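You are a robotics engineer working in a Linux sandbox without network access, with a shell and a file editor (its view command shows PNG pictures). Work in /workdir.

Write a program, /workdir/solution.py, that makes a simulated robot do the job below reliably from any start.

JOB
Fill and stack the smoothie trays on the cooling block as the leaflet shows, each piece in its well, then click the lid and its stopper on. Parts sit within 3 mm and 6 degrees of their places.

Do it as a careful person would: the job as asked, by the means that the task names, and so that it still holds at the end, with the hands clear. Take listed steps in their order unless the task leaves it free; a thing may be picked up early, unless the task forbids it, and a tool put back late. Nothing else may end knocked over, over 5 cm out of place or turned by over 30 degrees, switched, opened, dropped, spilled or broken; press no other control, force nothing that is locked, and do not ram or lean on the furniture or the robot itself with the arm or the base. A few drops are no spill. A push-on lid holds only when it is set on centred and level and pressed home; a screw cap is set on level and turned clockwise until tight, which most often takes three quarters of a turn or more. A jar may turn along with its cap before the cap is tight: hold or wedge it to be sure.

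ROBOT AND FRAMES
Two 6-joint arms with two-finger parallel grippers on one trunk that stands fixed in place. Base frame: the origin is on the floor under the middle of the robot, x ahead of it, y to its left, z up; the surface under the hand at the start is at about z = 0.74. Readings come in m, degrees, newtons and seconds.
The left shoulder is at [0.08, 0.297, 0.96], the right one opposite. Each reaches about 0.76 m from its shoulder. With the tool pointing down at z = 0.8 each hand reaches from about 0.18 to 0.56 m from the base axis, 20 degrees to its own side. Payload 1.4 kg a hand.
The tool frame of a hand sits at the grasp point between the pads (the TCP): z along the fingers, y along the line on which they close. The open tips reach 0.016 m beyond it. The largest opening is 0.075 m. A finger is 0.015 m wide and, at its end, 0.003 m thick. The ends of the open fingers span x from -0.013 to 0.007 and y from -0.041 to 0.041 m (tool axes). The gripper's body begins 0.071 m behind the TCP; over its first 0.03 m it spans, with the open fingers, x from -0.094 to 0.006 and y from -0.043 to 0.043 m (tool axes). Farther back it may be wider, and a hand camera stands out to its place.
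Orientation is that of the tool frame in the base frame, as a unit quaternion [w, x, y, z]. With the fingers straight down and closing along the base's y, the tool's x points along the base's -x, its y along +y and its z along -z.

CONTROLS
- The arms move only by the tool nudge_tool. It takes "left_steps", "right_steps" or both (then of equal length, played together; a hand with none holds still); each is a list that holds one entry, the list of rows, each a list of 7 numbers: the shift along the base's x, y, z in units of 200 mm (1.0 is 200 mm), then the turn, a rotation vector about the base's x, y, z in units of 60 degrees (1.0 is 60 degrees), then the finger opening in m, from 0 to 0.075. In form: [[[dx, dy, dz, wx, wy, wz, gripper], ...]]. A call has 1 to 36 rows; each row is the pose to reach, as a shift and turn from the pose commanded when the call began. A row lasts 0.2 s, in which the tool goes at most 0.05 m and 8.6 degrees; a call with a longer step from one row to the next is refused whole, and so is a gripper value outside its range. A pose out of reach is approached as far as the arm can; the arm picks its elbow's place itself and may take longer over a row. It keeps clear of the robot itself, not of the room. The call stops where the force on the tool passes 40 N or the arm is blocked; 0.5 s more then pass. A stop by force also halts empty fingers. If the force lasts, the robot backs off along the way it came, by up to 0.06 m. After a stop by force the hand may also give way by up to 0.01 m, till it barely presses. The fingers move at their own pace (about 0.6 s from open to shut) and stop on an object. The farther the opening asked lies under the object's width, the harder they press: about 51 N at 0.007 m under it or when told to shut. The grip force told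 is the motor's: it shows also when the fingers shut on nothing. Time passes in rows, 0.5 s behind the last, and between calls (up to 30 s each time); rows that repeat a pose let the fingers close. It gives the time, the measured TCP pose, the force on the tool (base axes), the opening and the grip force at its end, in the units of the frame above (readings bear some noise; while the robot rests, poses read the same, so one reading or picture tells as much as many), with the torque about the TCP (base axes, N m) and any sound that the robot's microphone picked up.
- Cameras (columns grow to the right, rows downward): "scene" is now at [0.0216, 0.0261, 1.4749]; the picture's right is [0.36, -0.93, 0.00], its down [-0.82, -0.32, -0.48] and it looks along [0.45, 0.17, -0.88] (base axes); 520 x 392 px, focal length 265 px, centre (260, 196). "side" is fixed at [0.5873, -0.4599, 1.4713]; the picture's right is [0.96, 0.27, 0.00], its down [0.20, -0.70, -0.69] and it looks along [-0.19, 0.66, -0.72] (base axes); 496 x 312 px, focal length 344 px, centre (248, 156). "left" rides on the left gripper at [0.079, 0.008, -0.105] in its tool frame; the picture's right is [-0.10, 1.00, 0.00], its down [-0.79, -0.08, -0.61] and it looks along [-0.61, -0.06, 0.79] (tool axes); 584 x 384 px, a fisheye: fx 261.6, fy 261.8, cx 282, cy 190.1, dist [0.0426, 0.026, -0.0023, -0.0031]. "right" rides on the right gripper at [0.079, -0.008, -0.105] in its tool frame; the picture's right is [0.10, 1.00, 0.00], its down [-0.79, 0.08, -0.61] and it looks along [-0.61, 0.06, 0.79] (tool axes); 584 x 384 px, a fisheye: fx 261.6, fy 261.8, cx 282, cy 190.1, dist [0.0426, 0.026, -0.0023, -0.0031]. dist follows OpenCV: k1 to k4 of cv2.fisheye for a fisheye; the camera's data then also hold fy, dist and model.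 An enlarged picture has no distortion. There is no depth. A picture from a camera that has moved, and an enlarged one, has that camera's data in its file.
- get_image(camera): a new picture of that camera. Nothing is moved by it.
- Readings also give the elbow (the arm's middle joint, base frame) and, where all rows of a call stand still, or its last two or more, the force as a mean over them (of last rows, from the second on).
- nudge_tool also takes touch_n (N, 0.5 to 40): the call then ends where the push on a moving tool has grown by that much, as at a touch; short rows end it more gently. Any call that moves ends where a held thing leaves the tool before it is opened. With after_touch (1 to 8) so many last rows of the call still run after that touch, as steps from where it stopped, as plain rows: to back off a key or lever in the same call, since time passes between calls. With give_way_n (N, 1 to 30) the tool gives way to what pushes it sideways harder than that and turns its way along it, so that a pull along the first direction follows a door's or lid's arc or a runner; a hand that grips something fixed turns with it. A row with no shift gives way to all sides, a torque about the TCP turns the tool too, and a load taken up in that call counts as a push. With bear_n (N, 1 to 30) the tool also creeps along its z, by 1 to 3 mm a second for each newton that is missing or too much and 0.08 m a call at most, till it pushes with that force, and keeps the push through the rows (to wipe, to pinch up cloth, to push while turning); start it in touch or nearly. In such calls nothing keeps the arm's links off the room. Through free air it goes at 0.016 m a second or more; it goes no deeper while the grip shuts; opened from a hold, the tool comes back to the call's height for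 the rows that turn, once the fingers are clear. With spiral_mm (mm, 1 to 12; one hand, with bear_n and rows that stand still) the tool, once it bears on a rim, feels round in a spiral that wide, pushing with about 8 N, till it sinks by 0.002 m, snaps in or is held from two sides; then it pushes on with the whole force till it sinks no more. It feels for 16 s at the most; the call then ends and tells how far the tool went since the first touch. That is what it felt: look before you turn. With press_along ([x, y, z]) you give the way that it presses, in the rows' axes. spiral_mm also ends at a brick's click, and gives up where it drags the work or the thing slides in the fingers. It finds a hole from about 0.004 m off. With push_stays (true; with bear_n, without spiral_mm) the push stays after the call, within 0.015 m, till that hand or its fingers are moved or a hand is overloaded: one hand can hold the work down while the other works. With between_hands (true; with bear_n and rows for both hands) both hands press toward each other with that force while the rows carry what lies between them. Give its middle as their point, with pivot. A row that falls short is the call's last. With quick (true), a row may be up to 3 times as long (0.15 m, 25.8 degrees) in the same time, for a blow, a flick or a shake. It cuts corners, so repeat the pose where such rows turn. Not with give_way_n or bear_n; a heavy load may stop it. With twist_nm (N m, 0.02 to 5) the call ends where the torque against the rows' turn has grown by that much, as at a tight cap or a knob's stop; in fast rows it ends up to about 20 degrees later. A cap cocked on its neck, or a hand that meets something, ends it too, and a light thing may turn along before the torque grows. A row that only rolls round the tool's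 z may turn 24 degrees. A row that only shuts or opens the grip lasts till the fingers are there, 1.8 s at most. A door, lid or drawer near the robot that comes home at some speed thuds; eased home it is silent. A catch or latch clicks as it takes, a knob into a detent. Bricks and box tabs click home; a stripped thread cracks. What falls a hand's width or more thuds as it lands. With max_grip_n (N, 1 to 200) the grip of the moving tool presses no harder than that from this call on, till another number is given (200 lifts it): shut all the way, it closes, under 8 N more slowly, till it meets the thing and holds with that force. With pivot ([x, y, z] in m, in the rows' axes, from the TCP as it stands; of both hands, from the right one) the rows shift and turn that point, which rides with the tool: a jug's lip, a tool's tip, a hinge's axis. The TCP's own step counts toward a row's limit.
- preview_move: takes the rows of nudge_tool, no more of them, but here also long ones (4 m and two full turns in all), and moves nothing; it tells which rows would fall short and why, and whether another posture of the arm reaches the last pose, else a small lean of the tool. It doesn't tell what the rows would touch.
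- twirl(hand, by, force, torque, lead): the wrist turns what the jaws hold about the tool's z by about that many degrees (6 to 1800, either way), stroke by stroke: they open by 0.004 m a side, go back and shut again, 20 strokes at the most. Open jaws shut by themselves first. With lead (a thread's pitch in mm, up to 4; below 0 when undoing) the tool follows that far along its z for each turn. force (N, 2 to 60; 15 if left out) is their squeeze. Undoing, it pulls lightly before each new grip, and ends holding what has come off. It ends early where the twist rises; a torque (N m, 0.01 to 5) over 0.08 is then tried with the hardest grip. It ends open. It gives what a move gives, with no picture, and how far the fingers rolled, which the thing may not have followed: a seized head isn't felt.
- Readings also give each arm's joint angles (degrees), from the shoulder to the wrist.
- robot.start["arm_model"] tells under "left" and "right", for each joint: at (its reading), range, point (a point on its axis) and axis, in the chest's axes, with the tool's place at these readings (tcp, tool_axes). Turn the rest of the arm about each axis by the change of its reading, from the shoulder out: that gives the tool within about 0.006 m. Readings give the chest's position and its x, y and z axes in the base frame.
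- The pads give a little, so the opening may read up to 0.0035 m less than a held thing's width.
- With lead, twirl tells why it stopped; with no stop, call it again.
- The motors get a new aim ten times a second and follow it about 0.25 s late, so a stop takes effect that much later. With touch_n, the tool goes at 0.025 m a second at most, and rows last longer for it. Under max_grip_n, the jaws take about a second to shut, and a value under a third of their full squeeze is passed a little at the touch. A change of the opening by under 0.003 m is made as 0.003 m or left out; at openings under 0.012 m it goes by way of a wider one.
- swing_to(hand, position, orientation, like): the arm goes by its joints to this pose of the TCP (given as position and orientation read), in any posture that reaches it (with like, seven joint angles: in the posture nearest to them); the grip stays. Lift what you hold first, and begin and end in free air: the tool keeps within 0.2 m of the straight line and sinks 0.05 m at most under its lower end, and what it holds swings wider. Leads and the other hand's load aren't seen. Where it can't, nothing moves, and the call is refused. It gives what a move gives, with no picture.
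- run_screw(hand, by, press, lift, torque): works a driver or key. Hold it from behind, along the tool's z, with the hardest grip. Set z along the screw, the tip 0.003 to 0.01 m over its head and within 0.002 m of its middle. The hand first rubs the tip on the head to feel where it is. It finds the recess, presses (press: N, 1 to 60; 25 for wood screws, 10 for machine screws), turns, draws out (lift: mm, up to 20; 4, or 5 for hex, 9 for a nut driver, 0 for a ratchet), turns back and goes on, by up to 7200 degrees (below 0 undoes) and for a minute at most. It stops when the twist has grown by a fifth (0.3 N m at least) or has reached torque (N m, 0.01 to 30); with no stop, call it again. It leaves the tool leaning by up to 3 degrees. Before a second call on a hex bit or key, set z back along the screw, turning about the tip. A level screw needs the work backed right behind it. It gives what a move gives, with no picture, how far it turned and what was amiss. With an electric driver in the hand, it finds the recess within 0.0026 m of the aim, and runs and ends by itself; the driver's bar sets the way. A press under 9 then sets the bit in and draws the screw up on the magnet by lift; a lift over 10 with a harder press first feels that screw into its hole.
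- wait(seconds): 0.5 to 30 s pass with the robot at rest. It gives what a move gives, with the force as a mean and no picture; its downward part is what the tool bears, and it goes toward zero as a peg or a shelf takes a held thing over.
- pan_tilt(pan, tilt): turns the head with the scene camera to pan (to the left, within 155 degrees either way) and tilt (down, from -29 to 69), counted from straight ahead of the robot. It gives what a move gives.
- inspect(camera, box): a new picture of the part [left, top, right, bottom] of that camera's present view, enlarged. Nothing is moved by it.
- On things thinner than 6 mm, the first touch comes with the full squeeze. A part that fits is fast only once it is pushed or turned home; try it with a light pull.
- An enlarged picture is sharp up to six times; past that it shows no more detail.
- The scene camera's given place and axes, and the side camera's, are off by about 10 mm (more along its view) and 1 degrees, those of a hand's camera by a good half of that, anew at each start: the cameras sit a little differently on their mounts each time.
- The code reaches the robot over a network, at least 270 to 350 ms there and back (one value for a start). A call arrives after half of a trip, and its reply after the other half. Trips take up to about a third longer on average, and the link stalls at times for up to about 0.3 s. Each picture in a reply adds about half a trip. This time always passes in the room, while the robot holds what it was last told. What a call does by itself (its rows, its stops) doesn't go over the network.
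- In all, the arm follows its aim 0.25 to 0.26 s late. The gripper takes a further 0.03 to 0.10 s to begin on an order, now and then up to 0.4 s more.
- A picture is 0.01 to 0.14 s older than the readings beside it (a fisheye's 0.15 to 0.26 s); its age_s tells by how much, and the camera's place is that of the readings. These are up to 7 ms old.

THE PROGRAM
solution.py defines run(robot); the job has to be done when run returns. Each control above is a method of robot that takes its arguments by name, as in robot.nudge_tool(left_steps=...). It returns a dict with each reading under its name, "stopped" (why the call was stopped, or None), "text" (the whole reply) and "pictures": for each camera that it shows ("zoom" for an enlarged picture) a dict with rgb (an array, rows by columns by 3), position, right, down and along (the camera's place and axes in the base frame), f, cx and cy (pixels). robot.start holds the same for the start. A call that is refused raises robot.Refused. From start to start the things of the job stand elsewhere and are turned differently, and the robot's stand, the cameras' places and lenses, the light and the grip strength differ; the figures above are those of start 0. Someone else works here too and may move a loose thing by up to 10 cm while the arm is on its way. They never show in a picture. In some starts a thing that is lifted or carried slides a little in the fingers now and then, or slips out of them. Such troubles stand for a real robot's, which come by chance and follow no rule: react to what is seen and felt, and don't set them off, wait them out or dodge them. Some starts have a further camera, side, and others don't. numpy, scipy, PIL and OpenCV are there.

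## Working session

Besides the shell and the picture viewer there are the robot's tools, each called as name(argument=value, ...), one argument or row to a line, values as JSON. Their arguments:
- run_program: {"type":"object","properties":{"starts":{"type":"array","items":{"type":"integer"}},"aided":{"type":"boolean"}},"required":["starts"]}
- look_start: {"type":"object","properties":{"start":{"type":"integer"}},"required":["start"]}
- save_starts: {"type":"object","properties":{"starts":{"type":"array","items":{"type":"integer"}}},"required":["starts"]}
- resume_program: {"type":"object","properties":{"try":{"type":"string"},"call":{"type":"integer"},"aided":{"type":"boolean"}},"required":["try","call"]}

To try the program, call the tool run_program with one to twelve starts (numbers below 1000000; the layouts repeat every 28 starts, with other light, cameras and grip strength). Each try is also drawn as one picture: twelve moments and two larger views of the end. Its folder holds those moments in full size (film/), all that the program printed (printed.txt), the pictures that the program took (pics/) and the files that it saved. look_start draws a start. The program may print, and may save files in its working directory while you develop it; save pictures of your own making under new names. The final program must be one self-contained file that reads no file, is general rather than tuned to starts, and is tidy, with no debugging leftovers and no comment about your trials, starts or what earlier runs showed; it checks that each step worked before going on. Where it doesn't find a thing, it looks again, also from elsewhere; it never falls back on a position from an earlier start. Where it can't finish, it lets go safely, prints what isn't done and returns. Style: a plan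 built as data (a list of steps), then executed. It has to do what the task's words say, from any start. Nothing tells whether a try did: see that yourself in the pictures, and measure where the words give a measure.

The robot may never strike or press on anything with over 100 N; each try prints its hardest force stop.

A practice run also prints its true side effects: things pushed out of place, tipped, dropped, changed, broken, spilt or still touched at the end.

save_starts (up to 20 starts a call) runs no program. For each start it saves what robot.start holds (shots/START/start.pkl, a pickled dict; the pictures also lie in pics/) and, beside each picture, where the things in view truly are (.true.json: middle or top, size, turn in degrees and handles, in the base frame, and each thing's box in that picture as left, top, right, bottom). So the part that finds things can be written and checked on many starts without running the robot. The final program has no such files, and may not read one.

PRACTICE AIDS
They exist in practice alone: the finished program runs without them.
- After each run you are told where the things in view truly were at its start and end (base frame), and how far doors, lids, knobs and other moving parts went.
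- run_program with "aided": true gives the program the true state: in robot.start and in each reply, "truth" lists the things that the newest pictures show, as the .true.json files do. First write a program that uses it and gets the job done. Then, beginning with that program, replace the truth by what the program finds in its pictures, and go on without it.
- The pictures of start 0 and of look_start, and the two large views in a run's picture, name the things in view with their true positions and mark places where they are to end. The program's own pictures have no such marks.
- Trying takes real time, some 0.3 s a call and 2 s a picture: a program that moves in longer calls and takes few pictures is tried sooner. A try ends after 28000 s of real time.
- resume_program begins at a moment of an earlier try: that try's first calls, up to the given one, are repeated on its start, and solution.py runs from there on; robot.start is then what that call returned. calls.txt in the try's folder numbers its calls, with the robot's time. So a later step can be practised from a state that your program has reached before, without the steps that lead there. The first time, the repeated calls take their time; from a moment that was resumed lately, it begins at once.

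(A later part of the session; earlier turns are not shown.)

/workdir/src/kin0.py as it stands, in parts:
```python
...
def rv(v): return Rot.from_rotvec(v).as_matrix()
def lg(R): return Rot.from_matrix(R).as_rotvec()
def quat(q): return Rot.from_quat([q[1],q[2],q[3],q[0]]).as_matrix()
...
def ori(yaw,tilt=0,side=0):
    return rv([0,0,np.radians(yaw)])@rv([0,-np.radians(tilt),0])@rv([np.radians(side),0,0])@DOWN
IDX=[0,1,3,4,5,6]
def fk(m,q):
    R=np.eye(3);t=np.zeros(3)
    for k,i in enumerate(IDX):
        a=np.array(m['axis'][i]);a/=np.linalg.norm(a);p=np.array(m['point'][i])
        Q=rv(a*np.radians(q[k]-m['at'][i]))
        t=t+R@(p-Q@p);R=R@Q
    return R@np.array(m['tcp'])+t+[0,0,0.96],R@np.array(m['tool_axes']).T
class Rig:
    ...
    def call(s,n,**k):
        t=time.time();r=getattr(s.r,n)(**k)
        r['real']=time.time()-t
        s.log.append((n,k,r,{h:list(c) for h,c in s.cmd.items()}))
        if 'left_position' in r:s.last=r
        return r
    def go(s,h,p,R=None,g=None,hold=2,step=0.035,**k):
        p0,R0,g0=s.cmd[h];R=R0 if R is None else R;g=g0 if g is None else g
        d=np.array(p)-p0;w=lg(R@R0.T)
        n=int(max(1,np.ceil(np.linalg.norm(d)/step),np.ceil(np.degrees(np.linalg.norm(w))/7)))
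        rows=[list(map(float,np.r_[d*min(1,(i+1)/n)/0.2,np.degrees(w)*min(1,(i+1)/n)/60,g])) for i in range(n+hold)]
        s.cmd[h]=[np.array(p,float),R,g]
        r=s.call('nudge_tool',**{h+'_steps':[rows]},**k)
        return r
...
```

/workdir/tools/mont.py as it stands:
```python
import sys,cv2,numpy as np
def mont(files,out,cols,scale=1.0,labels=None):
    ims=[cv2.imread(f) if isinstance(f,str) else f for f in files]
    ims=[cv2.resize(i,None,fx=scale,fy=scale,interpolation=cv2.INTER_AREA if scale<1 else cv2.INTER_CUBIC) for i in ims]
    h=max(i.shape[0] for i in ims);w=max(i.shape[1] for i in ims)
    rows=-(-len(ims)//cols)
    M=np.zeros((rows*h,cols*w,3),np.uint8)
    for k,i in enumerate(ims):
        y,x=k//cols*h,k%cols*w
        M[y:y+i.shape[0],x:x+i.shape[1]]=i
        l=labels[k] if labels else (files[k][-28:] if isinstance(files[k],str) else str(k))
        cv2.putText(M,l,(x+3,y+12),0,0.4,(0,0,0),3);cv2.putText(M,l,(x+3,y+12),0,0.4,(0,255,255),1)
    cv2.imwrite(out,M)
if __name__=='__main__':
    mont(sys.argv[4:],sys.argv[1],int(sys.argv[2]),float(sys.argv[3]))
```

View /workdir/v/a.png

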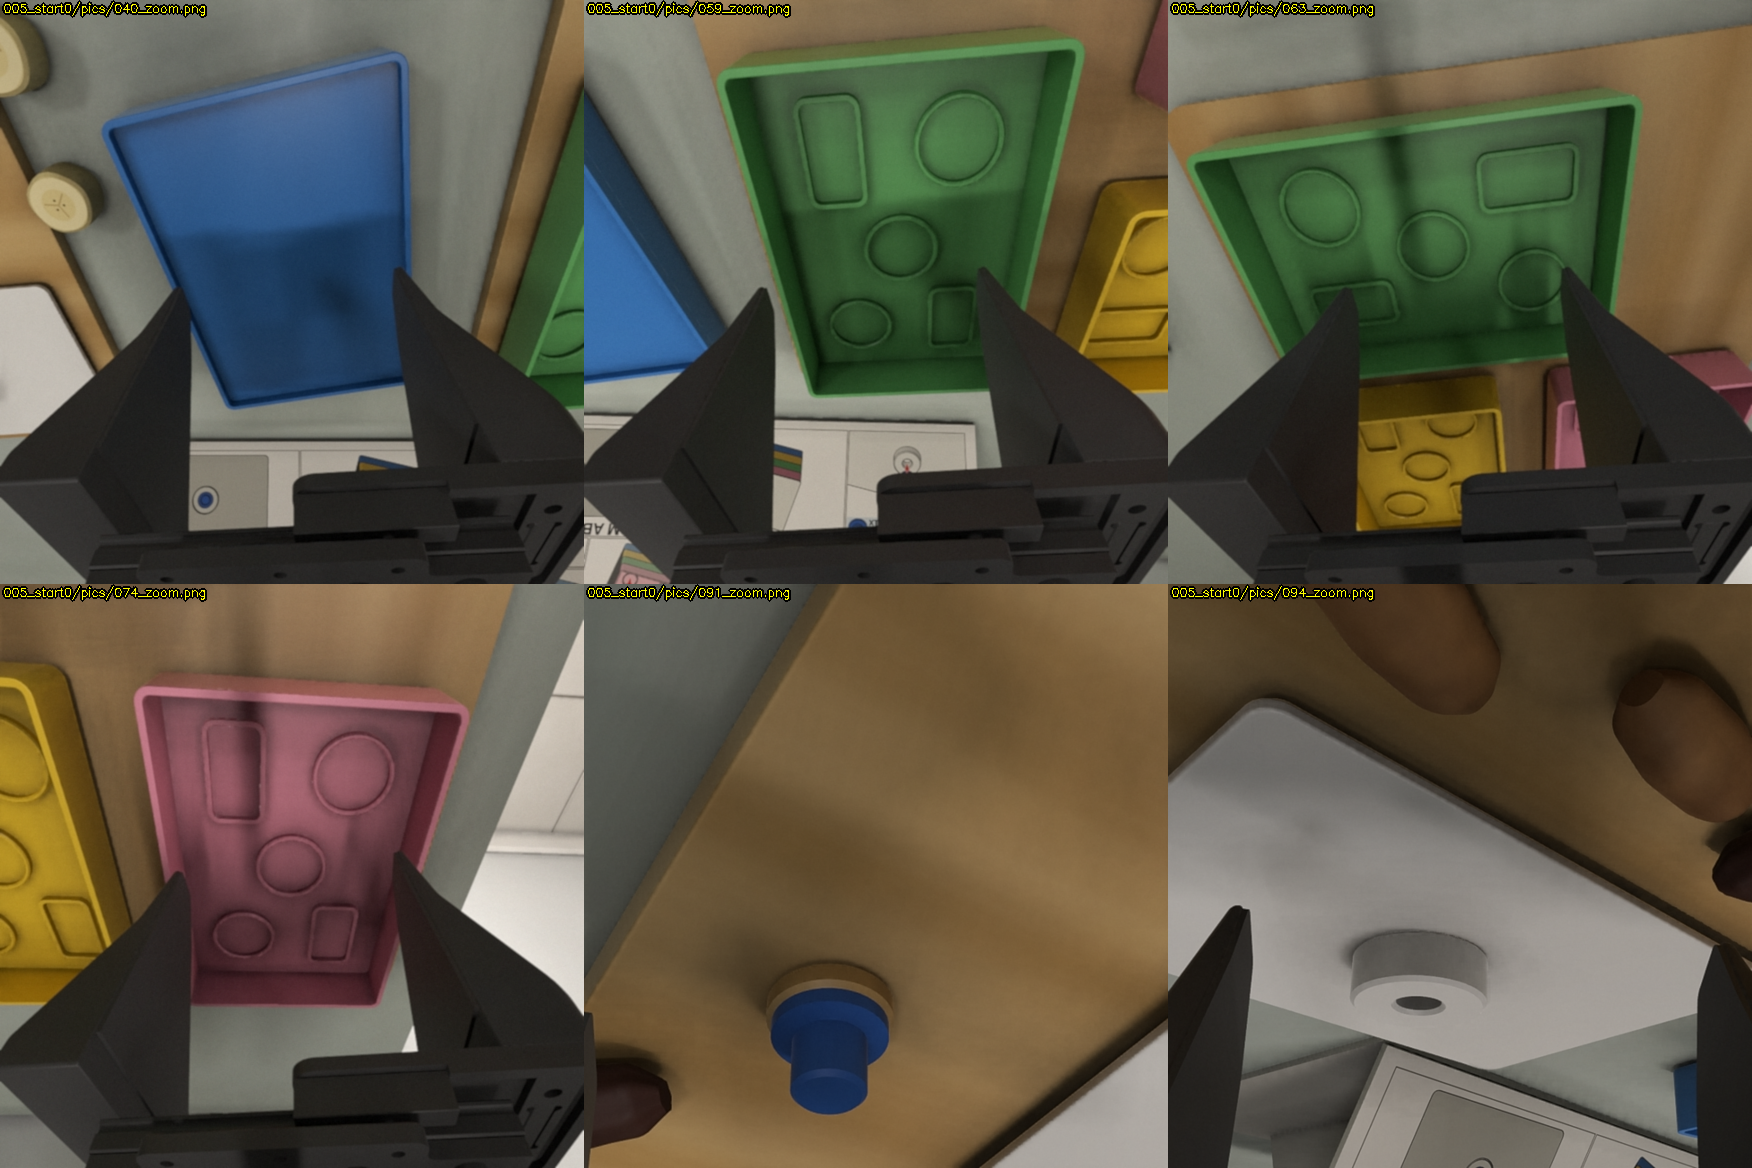

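```bash
cd /workdir; cat > tools/v0.py <<'E'
import sys;sys.path.insert(0,'/workdir/src')
from kin0 import *
import cv2
from scipy.optimize import least_squares
from scipy import ndimage as ndi
def T(R=np.eye(3),p=(0,0,0)):
    M=np.eye(4);M[:3,:3]=R;M[:3,3]=p;return M
inv=np.linalg.inv
def ap(M,P): return P@M[:3,:3].T+M[:3,3]
def camT(p):
    R=np.c_[p['right'],p['down'],p['along']];u,_,v=np.linalg.svd(R)
    return T(u@v,p['position'])
def proj(p,X):
    if p.get('model')=='fisheye':
        r=np.hypot(X[:,0],X[:,1])+1e-12;t=np.arctan2(r,X[:,2]);k=p['dist']
        d=t*(1+k[0]*t**2+k[1]*t**4+k[2]*t**6+k[3]*t**8)/r
        return np.c_[p['f']*d*X[:,0]+p['cx']-.5,p['fy']*d*X[:,1]+p['cy']-.5]
    return X[:,:2]/X[:,2:]*p['f']+[p['cx']-.5,p['cy']-.5]
def rrect(a,b,r,z,n=5):
    P=[]
    for k,(sx,sy) in enumerate([(1,1),(-1,1),(-1,-1),(1,-1)]):
        for t in np.linspace(0,np.pi/2,n)+k*np.pi/2:
            P.append([sx*(a-r)+r*np.cos(t),sy*(b-r)+r*np.sin(t),z])
    return np.array(P)
def ex(x): return T(rv(x[3:]),x[:3])
def toolT(r,h): return T(quat(r[h+'_orientation']),r[h+'_position'])
E
cat > tools/e1.py <<'E'
from v0 import *
log=pickle.load(open('runs/005_start0/log.pkl','rb'))
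HUE={'b':(98,115),'g':(50,75),'p':(160,178)}
OBJ={'b':(T(rv([0,0,np.radians(6)]),[.481,.289,.77]),.03),'g':(T(np.eye(3),[.49,.482,.786]),.033),'p':(T(rv([0,0,-np.pi/2]),[.365,.67,.786]),.033)}
def sil(p,M,V):
    X=ap(M,V);uv=proj(p,X);h=cv2.convexHull(uv.astype(np.float32),returnPoints=False)[:,0]
    out=[]
    for a,b in zip(h,np.roll(h,-1)):
        n=max(1,int(np.linalg.norm(V[a]-V[b])/0.003))
        for t in (np.arange(n)+.5)/n: out.append(V[a]*(1-t)+V[b]*t)
    return np.array(out)
ims=[];k=0;res=[]
np.set_printoptions(precision=1,suppress=True,linewidth=150)
for i,(n,kw,r,c) in enumerate(log):
    if 'left_position' in r:last=r
    if n=='inspect' and kw['camera']=='left' and k<11:
        p=r['pictures']['zoom'];o='bbbbbgggppp'[k];k+=1
        hsv=cv2.cvtColor(p['rgb'],cv2.COLOR_RGB2HSV)
        m=(hsv[...,0]>=HUE[o][0])&(hsv[...,0]<=HUE[o][1])&(hsv[...,1]>70)&(hsv[...,2]>35)
        m=ndi.binary_opening(m,iterations=2);l,_=ndi.label(m);m=l==np.argmax(np.bincount(l.ravel())[1:])+1;m=ndi.binary_fill_holes(m)
        dark=ndi.binary_dilation(ndi.binary_opening((hsv[...,2]<60)&~m,iterations=2),iterations=4)
        sd=ndi.distance_transform_edt(~m)-ndi.distance_transform_edt(m);sd-=np.sign(sd)*.5
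        V=np.r_[rrect(.09,.0625,.006,0),rrect(.09,.0625,.006,-OBJ[o][1])]
        M=inv(camT(p))@OBJ[o][0]
        for it in range(8):
            S=sil(p,M,V);uv=proj(p,ap(M,S));ok=(uv>2).all(1)&(uv<581).all(1);S=S[ok];uv=uv[ok]
            S=S[~dark[uv[:,1].astype(int),uv[:,0].astype(int)]]
            f=lambda x:ndi.map_coordinates(sd,proj(p,ap(M@ex(x),S))[:,::-1].T,order=1,mode='nearest')
            s=least_squares(f,np.zeros(6),loss='cauchy',f_scale=max(1,20/2**it),x_scale=[.01]*3+[.1]*3,diff_step=None);M=M@ex(s.x)
        C=OBJ[o][0]@inv(M);E=C@inv(camT(p));t=toolT(last,'left')
        Et=inv(t)@E@t
        print(o,np.array(last['left_joint angles'])[IDX],'world',(ap(E,t[:3,3])-t[:3,3])*1e3,np.degrees(lg(E[:3,:3])),'tool',Et[:3,3]*1e3,np.degrees(lg(Et[:3,:3])),round(np.median(abs(s.fun)),2))
        res.append((p,M,last,o,E))
pickle.dump(res,open('/tmp/res.pkl','wb'))
for p,M,_,o,_ in [res[5],res[9]]:
  for z in (0,-0.029):
    y,x=np.mgrid[-70:70:.25,-100:100:.25]/1000
    uv=proj(p,ap(M,np.c_[x.ravel(),-y.ravel(),x.ravel()*0+z])).astype(np.float32).reshape(*x.shape,2)
    ims.append(cv2.remap(p['rgb'],uv,None,cv2.INTER_CUBIC)[...,::-1].copy())
from mont import mont
mont(ims,'v/a.png',2)
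E
python3 tools/e1.py
```

```text
b [ 1.5 36.2 87.5 51.2 90.2  1.7] world [-0.9 -0.7  5.2] [0.9 2.7 0.2] tool [ 0.5 -0.7 -5.3] [-0.9  2.7 -0.2] 0.33
b [-3.6 36.5 87.7 54.4 90.2 55.2] world [2.1 0.5 3.7] [ 0.6  3.4 -0.4] tool [-1.6 -1.6 -3.6] [-3.2  1.2  0.4] 0.17
b [  6.4  38.6  87.4  55.7  90.2 -52.5] world [3.1 5.8 5.6] [-1.8  3.9  0.1] tool [ 3.4  5.5 -5.6] [ 4.3  0.5 -0.1] 0.42
b [  2.   30.  107.3  19.4  89.7   0.7] world [-0.6 -2.3 -1.1] [ 0.6  3.7 -0.3] tool [ 1.  -2.3  0.8] [-0.4  3.7  0.4] 0.18
b [ 1.8 29.  80.5 69.5 90.   1. ] world [-4.1 -3.   3.7] [ 1.   1.2 -0.2] tool [ 4.  -3.1 -3.7] [-1.   1.2  0.2] 0.43
g [-22.9  42.9  75.   53.3  86.8 -21.7] world [-4.4 -9.3  4.7] [-1.2  2.3  0.7] tool [ 3.7 -9.2 -5.4] [ 1.   2.3 -0.8] 0.4
g [-28.3  48.5  65.6  64.1  89.7  60.7] world [ 10.6 -14.8   5.5] [-0.5  7.9  0.7] tool [ 14.6 -11.   -5.3] [-7.9  0.6 -0.6] 0.39
g [-19.4  40.7  69.9  71.2  89.6 -78. ] world [  3.9 -10.1   4.7] [-1.1  4.9  0.6] tool [-10.6  -2.   -4.6] [ 4.8  1.6 -0.7] 0.23
p [-49.2  46.3  69.3  54.6  89.3  -5. ] world [  3.7 -16.9   4. ] [-3.8  1.8  0.1] tool [  8.3 -14.8  -5.5] [ 1.4  3.9 -0.3] 0.34
p [-51.7  50.3  62.1  63.2  93.1  47.1] world [  5.4 -25.1   2.9] [-1.1  1.8 -0.2] tool [25.2 -1.5 -5.2] [-1.9  0.8  0.4] 0.46
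p [-49.5  54.2  53.9  67.5  87.2 -48.2] world [-1.6 -6.3  1. ] [-8.6  0.6 -0.5] tool [ 1.7 -6.2 -1.3] [ 8.6  0.7 -0.3] 0.41
```

View /workdir/v/a.png

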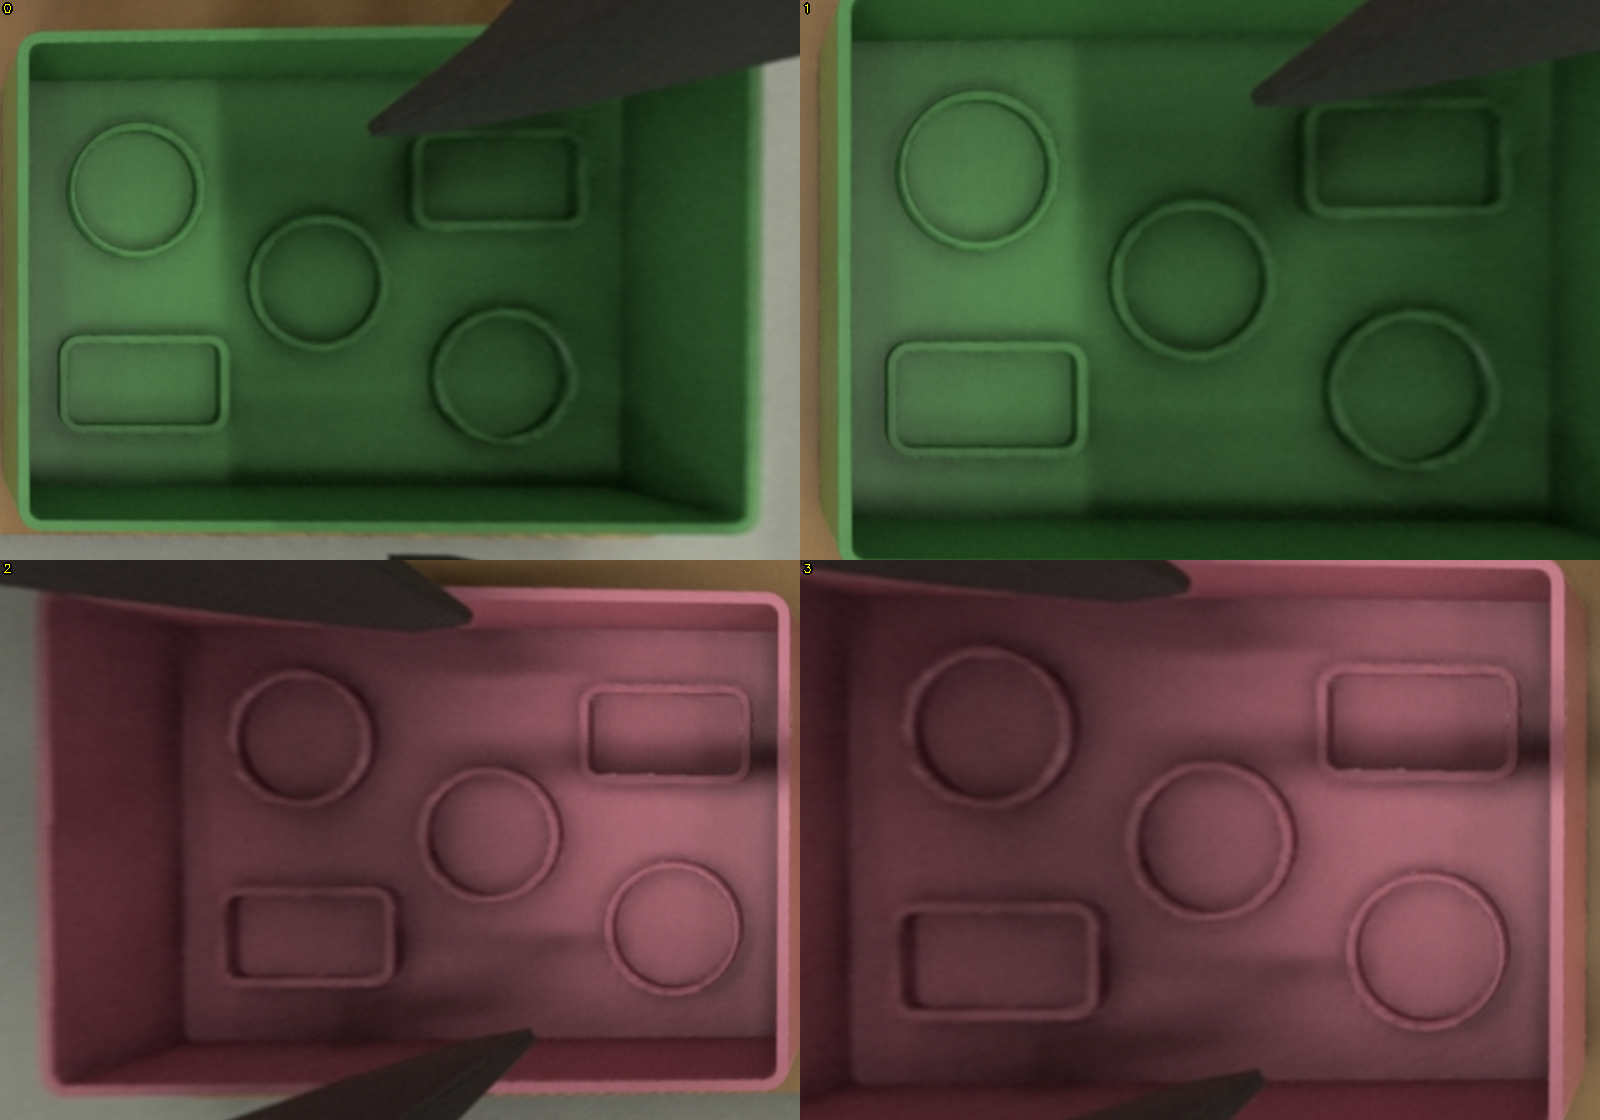

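```bash
cd /workdir; cat > tools/e2.py <<'E'
from v0 import *
np.set_printoptions(precision=1,suppress=True,linewidth=170)
res=pickle.load(open('/tmp/res.pkl','rb'))
def loop(a,b,r,z,c=(0,0),n=24):
    P=[];N=[]
    for (nx,ny,l,o) in[(1,0,b,a),(0,1,a,b),(-1,0,b,a),(0,-1,a,b)]:
        for t in np.linspace(-1,1,n):
            P.append([c[0]+nx*o-ny*t*(l-r),c[1]+ny*o+nx*t*(l-r),z]);N.append([nx,ny,0])
    return np.array(P),np.array(N,float)
def circ(r,z,c,n=32):
    t=np.arange(n)*2*np.pi/n;N=np.c_[np.cos(t),np.sin(t),0*t];return N*r+[c[0],c[1],z],N
def model(g,o):
    g=g/1000
    w,wx,wy,zr,ri,ro,ai,bi,wb,rx,ry=g
    L=[(*loop(.09,.0625,.008,0),1,1),(*loop(.09-(wb if o=='b' else w),.0625-(wb if o=='b' else w),.006,0),-1,1)]
    if o!='b':
        for c in[(0,0),(-wx,wy),(wx,-wy)]: L+=[(*circ(ro,zr,c),1,.5),(*circ(ri,zr,c),-1,.5)]
        for c in[(rx,ry),(-rx,-ry)]: L+=[(*loop(ai+ro-ri,bi+ro-ri,.006,zr,c,8),1,.5),(*loop(ai,bi,.004,zr,c,8),-1,.5)]
    return np.vstack([l[0] for l in L]),np.vstack([l[1]*l[2] for l in L]),np.hstack([l[0][:,0]*0+l[3] for l in L])
CH={'b':[-1,.3,1],'g':[-.5,1.3,-.5],'p':[1,-.9,.3]}
def search(p,M,P,N,o,rng):
    I=ndi.gaussian_filter(p['rgb']@np.array(CH[o],float),.7)
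    uv=proj(p,ap(M,P));t=proj(p,ap(M,P+np.cross(N,[0,0,1e-4])))-uv;t/=np.linalg.norm(t,axis=1)[:,None];n=t[:,::-1]*[1,-1]
    n*=np.sign(((proj(p,ap(M,P+N*1e-4))-uv)*n).sum(1))[:,None]
    s=np.arange(-rng,rng+.01,.1)
    def at(d):
        q=uv[:,None]+n[:,None]*(s+d)[None,:,None]
        return sum(ndi.map_coordinates(I,(q+t[:,None]*k)[...,::-1].transpose(2,0,1),order=1,mode='nearest') for k in(-2,0,2))/3
    G=at(-1)-at(1);k=G.argmax(1);ok=(k>0)&(k<len(s)-1)&(G.max(1)>2.5)
    return uv+n*s[k][:,None],n,ok
g=np.array([3,55,28,-29,18,20,22.5,12.5,3,55,28.])
Ms=[r[1] for r in res]
for it,rng in enumerate([14,12,9,7,5,4,3,3,2.5,2.5,2.5]):
    obs=[]
    for i,(p,_,_,o,_) in enumerate(res):
        P,N,W=model(g,o);q,n,ok=search(p,Ms[i],P,N,o,rng)
        if it<3: ok&=W==1
        obs.append((q,n,ok*W))
    def f(x):
        gg=g+x[-len(g):]*(it>5);mm={o:model(gg,o)[0] for o in'bgp'}
        return np.hstack([((proj(r[0],ap(Ms[i]@ex(x[6*i:6*i+6]/1000),mm[r[3]]))-obs[i][0])*obs[i][1]).sum(1)*obs[i][2] for i,r in enumerate(res)]+[x[-len(g):]*.01])
    s=least_squares(f,np.zeros(6*len(res)+len(g)),loss='cauchy',f_scale=rng/6,max_nfev=15)
    Ms=[M@ex(s.x[6*i:6*i+6]/1000) for i,M in enumerate(Ms)]
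    if it>5:g=g+s.x[-len(g):]
print(np.round(g,2).tolist(),np.median(abs(s.fun[s.fun!=0])))
OBJ={'b':T(rv([0,0,np.radians(6)]),[.481,.289,.77]),'g':T(np.eye(3),[.49,.482,.786]),'p':T(rv([0,0,-np.pi/2]),[.365,.67,.786])}
ims=[];out=[]
for (p,_,last,o,_),M in zip(res,Ms):
    C=OBJ[o]@inv(M);E=C@inv(camT(p));t=toolT(last,'left');Et=inv(t)@E@t
    print(o,np.array(last['left_joint angles'])[IDX],'world',(ap(E,t[:3,3])-t[:3,3])*1e3,np.degrees(lg(E[:3,:3])),'tool',Et[:3,3]*1e3,np.degrees(lg(Et[:3,:3])))
    im=p['rgb'][...,::-1].copy()
    for u in proj(p,ap(M,model(g,o)[0])):cv2.circle(im,tuple(np.round(u).astype(int)),0,(255,255,255),-1)
    ims.append(im);out.append((last,t,E))
pickle.dump(out,open('/tmp/err.pkl','wb'))
from mont import mont
mont([ims[i] for i in(0,6,10)],'v/a.png',3)
E
python3 tools/e2.py
```

```text
[2.94, 51.99, 26.85, -25.31, 17.22, 19.34, 19.61, 11.9, 2.93, 52.29, 29.02] 0.1529853420171342
b [ 1.5 36.2 87.5 51.2 90.2  1.7] world [3.  0.8 5. ] [ 0.1  3.6 -0. ] tool [-3.4  0.8 -4.7] [-0.2  3.6  0.1]
b [-3.6 36.5 87.7 54.4 90.2 55.2] world [2.1 0.1 3.9] [ 0.8  3.4 -0.3] tool [-1.2 -1.8 -3.9] [-3.3  1.1  0.4]
b [  6.4  38.6  87.4  55.7  90.2 -52.5] world [ 3.2 -0.5  4.5] [0.6 4.  0.2] tool [-2.   2.3 -4.6] [ 3.1  2.5 -0.2]
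b [  2.   30.  107.3  19.4  89.7   0.7] world [ 0.6 -1.9 -1.3] [ 0.3  3.8 -0.2] tool [-0.1 -1.8  1.4] [-0.1  3.8  0.3]
b [ 1.8 29.  80.5 69.5 90.   1. ] world [ 4.6 -1.7  6. ] [ 0.7  3.2 -0.3] tool [-4.7 -1.7 -5.9] [-0.7  3.2  0.3]
g [-22.9  42.9  75.   53.3  86.8 -21.7] world [ 3.  -8.6  3.2] [-1.5  3.7  0.5] tool [-3.3 -8.6 -2.8] [ 1.4  3.8 -0.7]
g [-28.3  48.5  65.6  64.1  89.7  60.7] world [ 2.4 -8.6  3. ] [-1.2  3.7  0.1] tool [ 8.5 -2.6 -3. ] [-3.7  1.3 -0.1]
g [-19.4  40.7  69.9  71.2  89.6 -78. ] world [  2.9 -10.2   2.7] [-1.4  4.3  0.6] tool [-10.2  -2.9  -2.6] [ 4.4  1.  -0.6]
p [-49.2  46.3  69.3  54.6  89.3  -5. ] world [  7.1 -16.2   1.2] [-3.4  2.5  0.2] tool [  5.9 -16.6  -2.3] [ 0.6  4.1 -0.3]
p [-51.7  50.3  62.1  63.2  93.1  47.1] world [  6.3 -15.8   1.4] [-3.   2.4  0. ] tool [16.4 -3.9 -2.8] [-2.8  2.6  0.2]
p [-49.5  54.2  53.9  67.5  87.2 -48.2] world [  7.4 -16.    0.4] [-3.6  2.5  0.6] tool [ -7.1 -16.1  -0.2] [ 3.5  2.6 -0.9]
```

View /workdir/v/a.png

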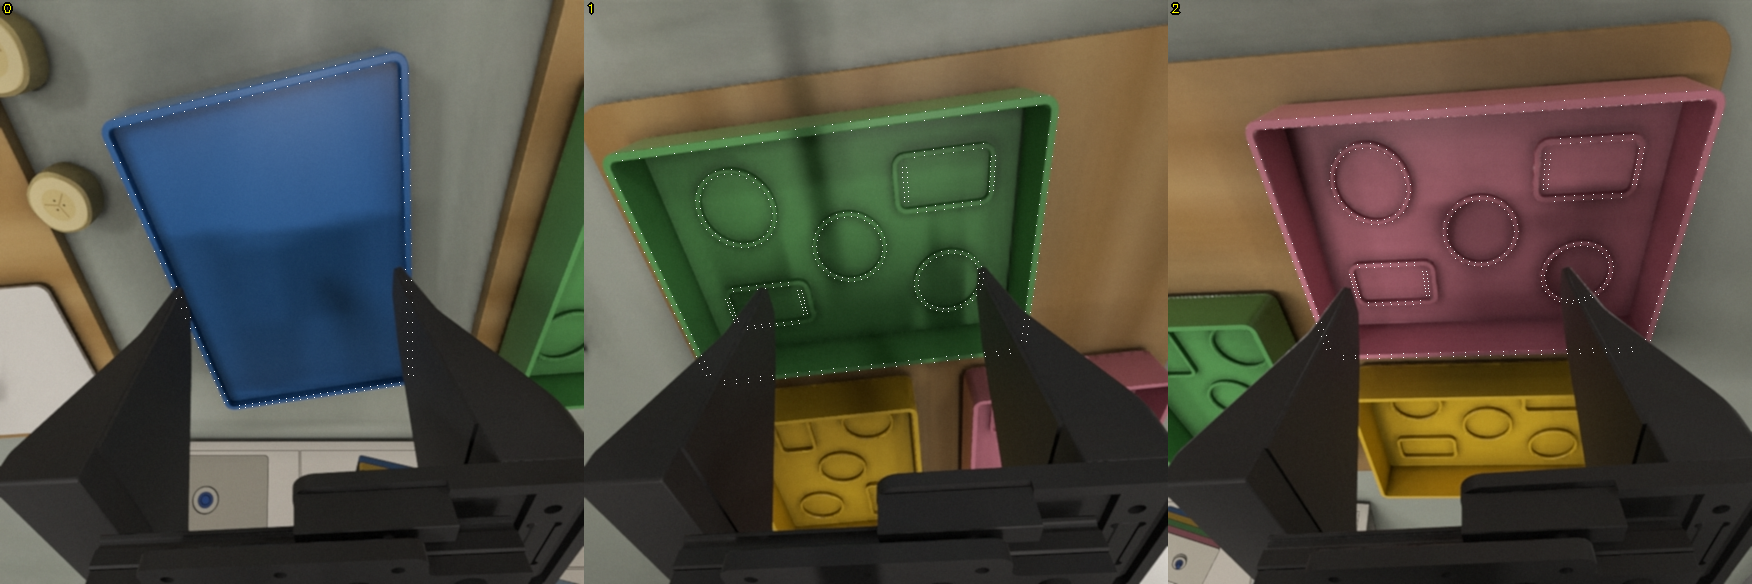

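```bash
cd /workdir; sed -i 's/^g=np.array(\[3,55.*/g=np.array([3,52,27,-25.5,17.3,19.3,22,12,3,50,29.])/' tools/e2.py; python3 tools/e2.py; cat > tools/e3.py <<'E'
from v0 import *
np.set_printoptions(precision=4,suppress=True,linewidth=170)
log=pickle.load(open('runs/005_start0/log.pkl','rb'))
m=log[0][2]['arm_model'];k=0
for n,kw,r,c in log:
    if 'left_position' in r:
        last=r
    if n=='get_image':
        h=kw['camera'];C=camT(r['pictures'][h]);t=toolT(last,h);p0=r['pictures'][h]
        p,R=fk(m[h],np.array(last[h+'_joint angles'])[IDX]);print('fk',np.round((p-t[:3,3])*1e3,1),np.round(np.degrees(lg(R@t[:3,:3].T)),2))
    if n=='inspect':
        k+=1
        if k in(1,14,15):
            z=r['pictures']['zoom'];D=inv(C)@camT(z);print(kw,D[:3].ravel(),proj(p0,D[None,:3,2]),z['f'],z['cx'],z['cy'])
import glob
for f in sorted(glob.glob('shots/*/start.pkl'))[:6]:
    s=pickle.load(open(f,'rb'))
    for h in('left','right'):
        p=s['pictures'][h];print((inv(toolT(s,h))@camT(p))[:3].ravel(),p['f'],p['cx'],p['cy'],p['rgb'].shape,s['pictures']['scene']['f'],s['pictures']['scene']['rgb'].shape)
E
python3 tools/e3.py
```

```text
[2.94, 51.98, 26.84, -25.26, 17.2, 19.36, 21.86, 11.87, 2.93, 50.01, 29.02] 0.15126672309660488
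b [ 1.5 36.2 87.5 51.2 90.2  1.7] world [3.  0.8 5. ] [ 0.1  3.6 -0. ] tool [-3.4  0.8 -4.7] [-0.2  3.6  0.1]
b [-3.6 36.5 87.7 54.4 90.2 55.2] world [2.1 0.1 3.9] [ 0.8  3.4 -0.3] tool [-1.2 -1.8 -3.9] [-3.3  1.1  0.4]
b [  6.4  38.6  87.4  55.7  90.2 -52.5] world [ 3.2 -0.5  4.5] [0.6 4.  0.2] tool [-2.   2.3 -4.6] [ 3.1  2.5 -0.2]
b [  2.   30.  107.3  19.4  89.7   0.7] world [ 0.6 -1.9 -1.3] [ 0.3  3.8 -0.2] tool [-0.1 -1.8  1.4] [-0.1  3.8  0.3]
b [ 1.8 29.  80.5 69.5 90.   1. ] world [ 4.6 -1.8  6. ] [ 0.7  3.2 -0.3] tool [-4.7 -1.7 -5.9] [-0.7  3.2  0.3]
g [-22.9  42.9  75.   53.3  86.8 -21.7] world [ 3.  -8.6  3.2] [-1.6  3.7  0.5] tool [-3.3 -8.6 -2.8] [ 1.4  3.8 -0.7]
g [-28.3  48.5  65.6  64.1  89.7  60.7] world [ 2.3 -8.6  3. ] [-1.2  3.7  0.1] tool [ 8.5 -2.6 -3. ] [-3.6  1.3 -0.1]
g [-19.4  40.7  69.9  71.2  89.6 -78. ] world [  2.9 -10.2   2.7] [-1.4  4.3  0.6] tool [-10.2  -2.9  -2.6] [ 4.4  1.  -0.6]
p [-49.2  46.3  69.3  54.6  89.3  -5. ] world [  7.1 -16.2   1.2] [-3.4  2.5  0.2] tool [  5.9 -16.6  -2.3] [ 0.6  4.1 -0.3]
p [-51.7  50.3  62.1  63.2  93.1  47.1] world [  6.3 -15.8   1.4] [-3.   2.4  0. ] tool [16.4 -3.8 -2.8] [-2.8  2.6  0.2]
p [-49.5  54.2  53.9  67.5  87.2 -48.2] world [  7.4 -15.9   0.4] [-3.6  2.5  0.6] tool [ -7.1 -16.   -0.2] [ 3.5  2.6 -0.9]
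fk [ 0.2 -0.3 -0.2] [-0.05 -0.07 -0.14]
{'camera': 'left', 'box': [132, 20, 432, 320]} [ 1.  0. -0.  0. -0.  1. -0.  0.  0.  0.  1.  0.] [[281.5    189.5911]] 401.2 291.8 338.2
fk [-0.5 -0.2 -0.5] [ 0.01  0.03 -0.02]
fk [-0.2 -0.1 -0.1] [ 0.1  -0.02  0.02]
fk [-0.  -0.4  0.1] [-0.03 -0.12 -0.08]
fk [ 0.  -0.1 -0.1] [0.09 0.02 0.  ]
fk [-0.2 -0.4  0.3] [ 0.04 -0.07  0.04]
fk [0.  0.2 0.3] [ 0.04 -0.03 -0.03]
fk [ 0.  -0.3  0.2] [-0.02 -0.03 -0.03]
fk [-0.3  0.1  0.3] [0.04 0.04 0.03]
fk [-0.2  0.1  0.2] [-0.01 -0.06 -0.02]
fk [-0.  -0.2  0.2] [-0.02  0.03  0.05]
fk [0.1 0.4 0.1] [ 0.04 -0.04  0.11]
fk [-0.4 -0.   0.2] [ 0.01  0.02 -0.02]
fk [0.  0.5 0.5] [ 0.01 -0.08  0.06]
{'camera': 'right', 'box': [222, 80, 342, 200]} [ 1.      0.      0.     -0.0001 -0.      1.      0.0002  0.     -0.     -0.0002  1.      0.0001] [[281.5108 189.647 ]] 1188.5 291.8 536.7
fk [ 0.1 -0.2  0. ] [-0.01 -0.07 -0.02]
{'camera': 'right', 'box': [202, 80, 362, 240]} [ 1.      0.      0.0001  0.     -0.      1.     -0.0003 -0.0001 -0.0001  0.0003  1.      0.    ] [[281.5203 189.5246]] 881.0 291.8 405.4
[-0.0978 -0.7863 -0.61    0.0804  0.9952 -0.0774 -0.0597  0.0096 -0.0002 -0.613   0.7901 -0.105 ] 261.6 282.0 190.1 (384, 584, 3) 264.6 (392, 520, 3)
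[ 0.0969 -0.7853 -0.6114  0.0797  0.9953  0.0768  0.0591 -0.0083  0.0005 -0.6143  0.7891 -0.1051] 261.6 282.0 190.1 (384, 584, 3) 264.6 (392, 520, 3)
[-0.0992 -0.7873 -0.6085  0.0779  0.9951 -0.0796 -0.0593  0.0071 -0.0018 -0.6114  0.7913 -0.1051] 261.6 282.0 190.1 (384, 584, 3) 262.7 (392, 520, 3)
[ 0.0958 -0.7874 -0.609   0.0792  0.9954  0.0753  0.0592 -0.0076 -0.0008 -0.6118  0.791  -0.1049] 261.6 282.0 190.1 (384, 584, 3) 262.7 (392, 520, 3)
[-0.0966 -0.7869 -0.6095  0.0794  0.9953 -0.0768 -0.0586  0.0064 -0.0007 -0.6123  0.7906 -0.1048] 261.6 282.0 190.1 (384, 584, 3) 201.0 (392, 520, 3)
[ 0.097  -0.7864 -0.6101  0.0788  0.9953  0.0767  0.0593 -0.0077  0.0002 -0.613   0.7901 -0.1051] 261.6 282.0 190.1 (384, 584, 3) 201.0 (392, 520, 3)
[-0.0989 -0.786  -0.6102  0.0779  0.9951 -0.0774 -0.0615  0.0071  0.0011 -0.6133  0.7898 -0.105 ] 261.6 282.0 190.1 (384, 584, 3) 235.3 (392, 520, 3)
[ 0.0975 -0.7852 -0.6115  0.0793  0.9952  0.0776  0.059  -0.0077  0.0011 -0.6144  0.789  -0.1046] 261.6 282.0 190.1 (384, 584, 3) 235.3 (392, 520, 3)
[-0.0968 -0.7872 -0.6091  0.0785  0.9953 -0.0772 -0.0585  0.0086 -0.001  -0.6119  0.7909 -0.105 ] 261.6 282.0 190.1 (384, 584, 3) 254.4 (392, 520, 3)
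[ 0.0982 -0.7874 -0.6086  0.0794  0.9952  0.0776  0.0601 -0.0078 -0.0001 -0.6116  0.7912 -0.1048] 261.6 282.0 190.1 (384, 584, 3) 254.4 (392, 520, 3)
[-0.0988 -0.7859 -0.6104  0.0779  0.9951 -0.0777 -0.061   0.0079  0.0005 -0.6135  0.7897 -0.1053] 261.6 282.0 190.1 (384, 584, 3) 239.6 (392, 520, 3)
[ 0.0976 -0.7856 -0.611   0.0795  0.9952  0.0773  0.0596 -0.0077  0.0004 -0.6139  0.7893 -0.1048] 261.6 282.0 190.1 (384, 584, 3) 239.6 (392, 520, 3)
```

```bash
cd /workdir
cat > tools/e4.py <<'E'
from v0 import *
from mont import mont
ims=[]
for n in range(12):
    s=pickle.load(open(f'shots/{n}/start.pkl','rb'))
    ims.append(s['pictures']['left']['rgb'][20:300,100:480,::-1].copy())
mont(ims,'v/a.png',4,1.0)
E
python3 tools/e4.py
```

```text
(no output)
```

View /workdir/v/a.png

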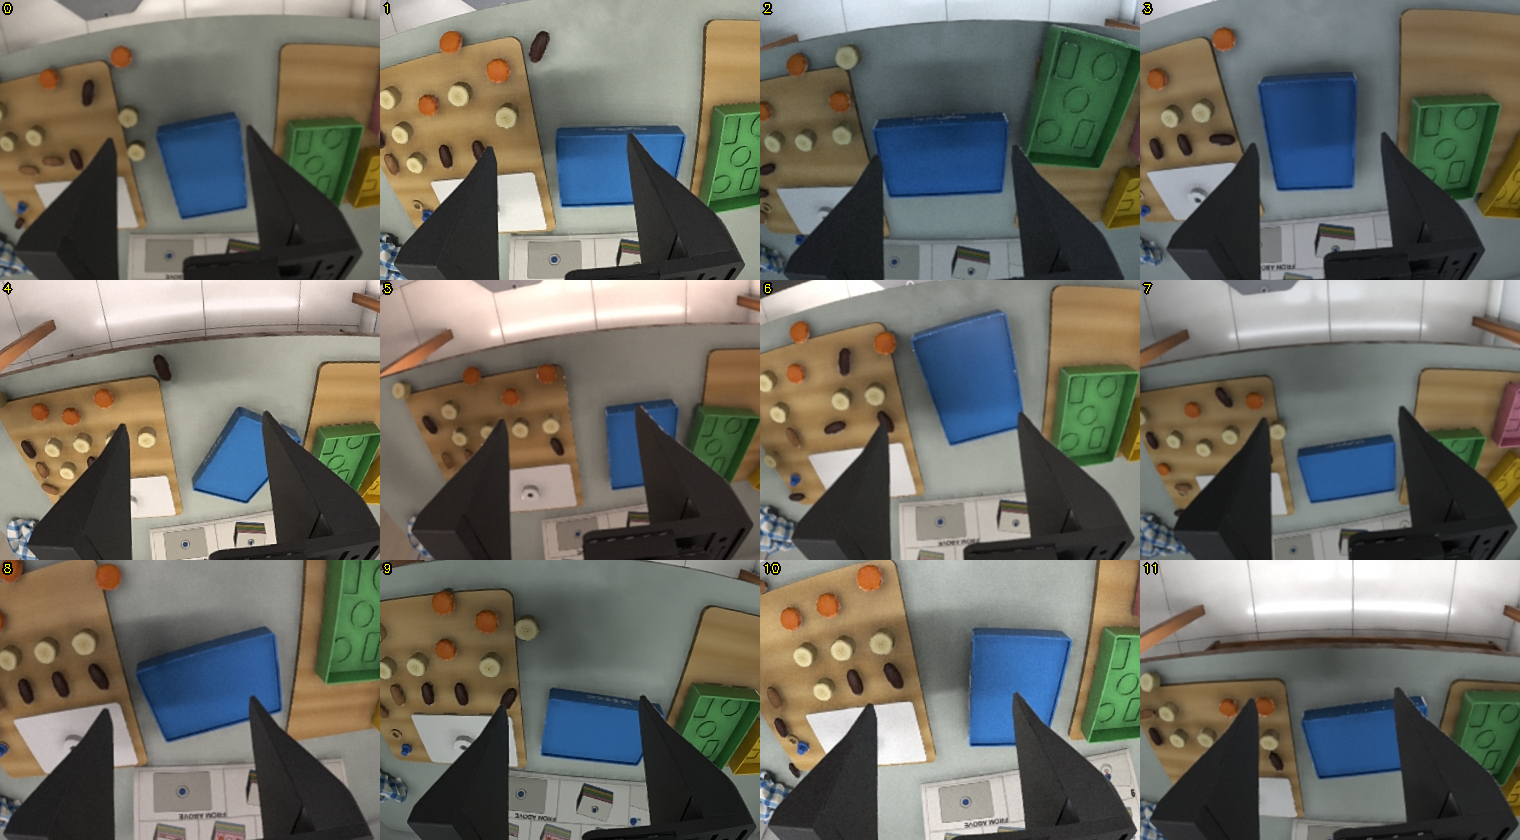

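```bash
cd /workdir; cat >> src/kin0.py <<'E'
L0,L1,L2,L3,L4,OFF,BEND=0.02,0.264,0.2522,0.0738,0.1668,0.0430,np.radians(13.76)
BASE={'left':np.array([.06,.3,.96]),'right':np.array([.06,-.3,.96])}
def ik(h,p,R):
    W=np.array(p)-OFF*R[:,0]-L4*R[:,2]-BASE[h]
    az=np.arctan2(W[1],W[0]);A=rv([0,0,-az])@R
    side=np.arcsin(A[1,2]);pit=np.arctan2(A[0,2],A[2,2])%(2*np.pi)
    roll=np.arctan2(A[1,0],A[1,1])
    r=np.hypot(W[0],W[1])-L0-L3*np.sin(pit);z=W[2]-L3*np.cos(pit)
    c=(r*r+z*z-L1*L1-L2*L2)/(2*L1*L2)
    if abs(c)>1:return None
    e=np.arccos(c);sh=np.arctan2(r,z)-np.arctan2(L2*np.sin(e),L1+L2*c)
    return np.array([az,sh,e+BEND,pit-sh-e-BEND,side,roll])
def fk2(h,q):
    az,sh,el,wr,side,roll=q;pit=sh+el+wr;f=sh+el-BEND
    W=np.array([L0+L1*np.sin(sh)+L2*np.sin(f)+L3*np.sin(pit),0,L1*np.cos(sh)+L2*np.cos(f)+L3*np.cos(pit)])
    Z=rv([0,0,az]);R=Z@rv([0,pit,0])@rv([-side,0,0])@rv([0,0,roll])
    return BASE[h]+Z@W+OFF*R[:,0]+L4*R[:,2],R
def okq(q): return q is not None and abs(q[3])<np.radians(84) and abs(q[5])<np.radians(112) and q[2]>np.radians(40) and q[2]<np.radians(160)
E
cat > tools/e5.py <<'E'
from v0 import *
import kin0
np.set_printoptions(precision=2,suppress=True,linewidth=170)
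log=pickle.load(open('runs/005_start0/log.pkl','rb'))
import glob
X=[]
for f in sorted(glob.glob('shots/*/start.pkl')):
  for h,m in pickle.load(open(f,'rb'))['arm_model'].items():
    P=np.array(m['point']);A=np.array(m['axis']);R=np.array(m['tool_axes']).T;t=np.array(m['tcp'])
    W=P[6]+A[6]*np.dot(P[5]-P[6],A[6])
    X.append([*abs(P[0,:2]),np.linalg.norm((P[1]-P[0])[:2]),np.linalg.norm(P[3]-P[1]),np.linalg.norm(P[4]-P[3]),*((W-P[4])@R),*((t-W)@R)])
print(np.mean(X,0)*1e3,np.std(X,0)*1e3)
prev=None
for i,(n,kw,r,c) in enumerate(log):
    if n=='nudge_tool' and (i>38 or i<3):
        h='left' if 'left_steps' in kw else 'right'
        q=ik(h,r[h+'_position'],quat(r[h+'_orientation']));qc=ik(h,*c[h][:2])
        print(h,np.degrees(q)-np.array(r[h+'_joint angles'])[IDX]*[-1 if h=='left' else 1,1,1,1,0,0] if i<45 else '','move',np.round(np.degrees(qc-ik(h,*log[i-1][3][h][:2]))) if i>1 else '','err',np.degrees(q-qc))
E
python3 tools/e5.py
```

```text
[ 60.   300.    20.   264.   252.24  -0.14   0.13  74.    44.     0.   166.31] [0.   0.   0.03 0.03 0.04 0.36 0.67 0.05 0.04 0.05 0.04]
right [  0.    -0.2    0.17   0.08  -0.87 -18.34] move  err [ 0.67 -1.12  1.25 -0.79 -0.87  1.12]
left [-0.   -0.21  0.27 -0.03  0.14 -2.36] move [  7.  34. -10. -28.   0.   6.] err [-0.54 -1.08  1.41  1.    0.02 -0.99]
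left [ 0.04 -0.09  0.17  0.03 -0.27 -0.73] move [  5.  -9.  20. -37.   1. -55.] err [-0.49  1.61 -0.68  0.87 -0.89  0.61]
left [ 0.04 -0.29  0.33 -0.07 -0.09 -0.96] move [  0.   2. -28.  51.  -1.  -0.] err [-0.34 -1.4   0.86 -0.49 -0.09  0.46]
left  move [ 24.  14.  -6. -18.  -4.  24.] err [-0.05 -1.47  0.89  1.07  0.67 -0.9 ]
left  move [  6.   5.  -8.  12.   4. -84.] err [-0.37 -0.84 -0.59 -0.33 -0.32  0.6 ]
left  move [ -9. -11.   5.   6.   0. 141.] err [ 0.43  2.11 -1.16  0.86 -0.37 -1.  ]
left  move [ 30.   9.  -3. -16.  -1. -75.] err [-0.08 -1.57  1.38  0.37 -0.02  0.8 ]
left  move [  3.   4.  -7.   9.   4. -52.] err [-0.46 -1.24  0.59 -0.37 -0.55  0.62]
left  move [-3.  2. -6.  4. -8. 97.] err [ 0.31  0.28 -0.94 -0.51  0.96 -0.84]
left  move [-17. -44.  69. -31.   3. -47.] err [ 0.34  2.07 -1.39  0.56 -0.49  0.67]
left  move [-67.  23. -32.  19.   0. -67.] err [-0.28 -1.06  0.71 -0.47  0.8   0.4 ]
left  move [ 35. -19.   4.  15.   0.  65.] err [-0.47  0.82  1.31 -0.86  0.9  -1.28]
right  move [ 47.  29.   1. -55.  -1.  22.] err [-0.54 -0.37  0.31  0.62  1.1  -0.95]
right  move [ 13.   3.   4. -17.   1.  -2.] err [-0.5  -1.08 -1.04  1.08 -0.19  0.74]
```

```bash
cd /workdir; sed -i 's/0.02,0.264,0.2522,0.0738,0.1668,0.0430/0.02,0.264,0.25224,0.074,0.1663,0.044/' src/kin0.py
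cat >> src/kin0.py <<'E'
def path(g,h,poses,grip=None,**k):
    p0,R0,g0=g.cmd[h];grip=g0 if grip is None else grip
    rows=[list(map(float,np.r_[(p-p0)/0.2,np.degrees(lg(R@R0.T))/60,grip])) for p,R in poses]
    g.cmd[h]=[*poses[-1],grip]
    return g.call('nudge_tool',**{h+'_steps':[rows]},**k)
def qm(g,h): return ik(h,g.last[h+'_position'],quat(g.last[h+'_orientation']))
E
cat > /tmp/e.py <<'E'
def run(robot):
    g=Rig(robot);h='left';rng=np.random.default_rng(0)
    for pan,tilt in((85,45),(140,45),(-85,45),(-140,45)):
        g.call('pan_tilt',pan=pan,tilt=tilt);g.call('get_image',camera='scene')
    g.go('right',[0.3,-0.4,1.0],ori(0))
    home=ik(h,[0.43,0.2,0.87],ori(0,8))
    g.go(h,*fk2(h,home))
    out=[]
    for i in range(45):
        q0=qm(g,h);d=np.radians(rng.uniform(0,1,6)*[1.5,3,3,2.2,2.2,2.2])*np.sign(home-q0+np.radians(rng.normal(0,.7,6)))
        hold=[0,2,5][i%3]
        path(g,h,[fk2(h,q0+d)]*(1+hold));q1=qm(g,h);F=g.last['left_contact_force']
        path(g,h,[fk2(h,q1)]);q2=qm(g,h)
        out.append((hold,q0,q0+d,q1,q2))
    dith=[]
    for i in range(12):
        qd=home+np.radians(rng.normal(0,1.5,6))
        g.go(h,*fk2(h,qd),hold=0)
        D=np.radians([.5,1.5,-1.3,-.9,.9,.9])
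        if i%2: amps=[2,2,-1.8,-1.8,1.6,1.6,-1.4,-1.4,1.2,1.2,-1,-1,.8,.8,-.6,-.6,0]
        else: amps=[(-1)**k*a for k,a in enumerate(np.linspace(2.2,.6,16))]+[0]
        path(g,h,[fk2(h,qd+a*D) for a in amps],quick=True);dith.append((qd,qm(g,h)))
    pickle.dump((out,dith),open('out.pkl','wb'))
E
cat src/kin0.py /tmp/e.py > solution.py
```

```text
(no output)
```

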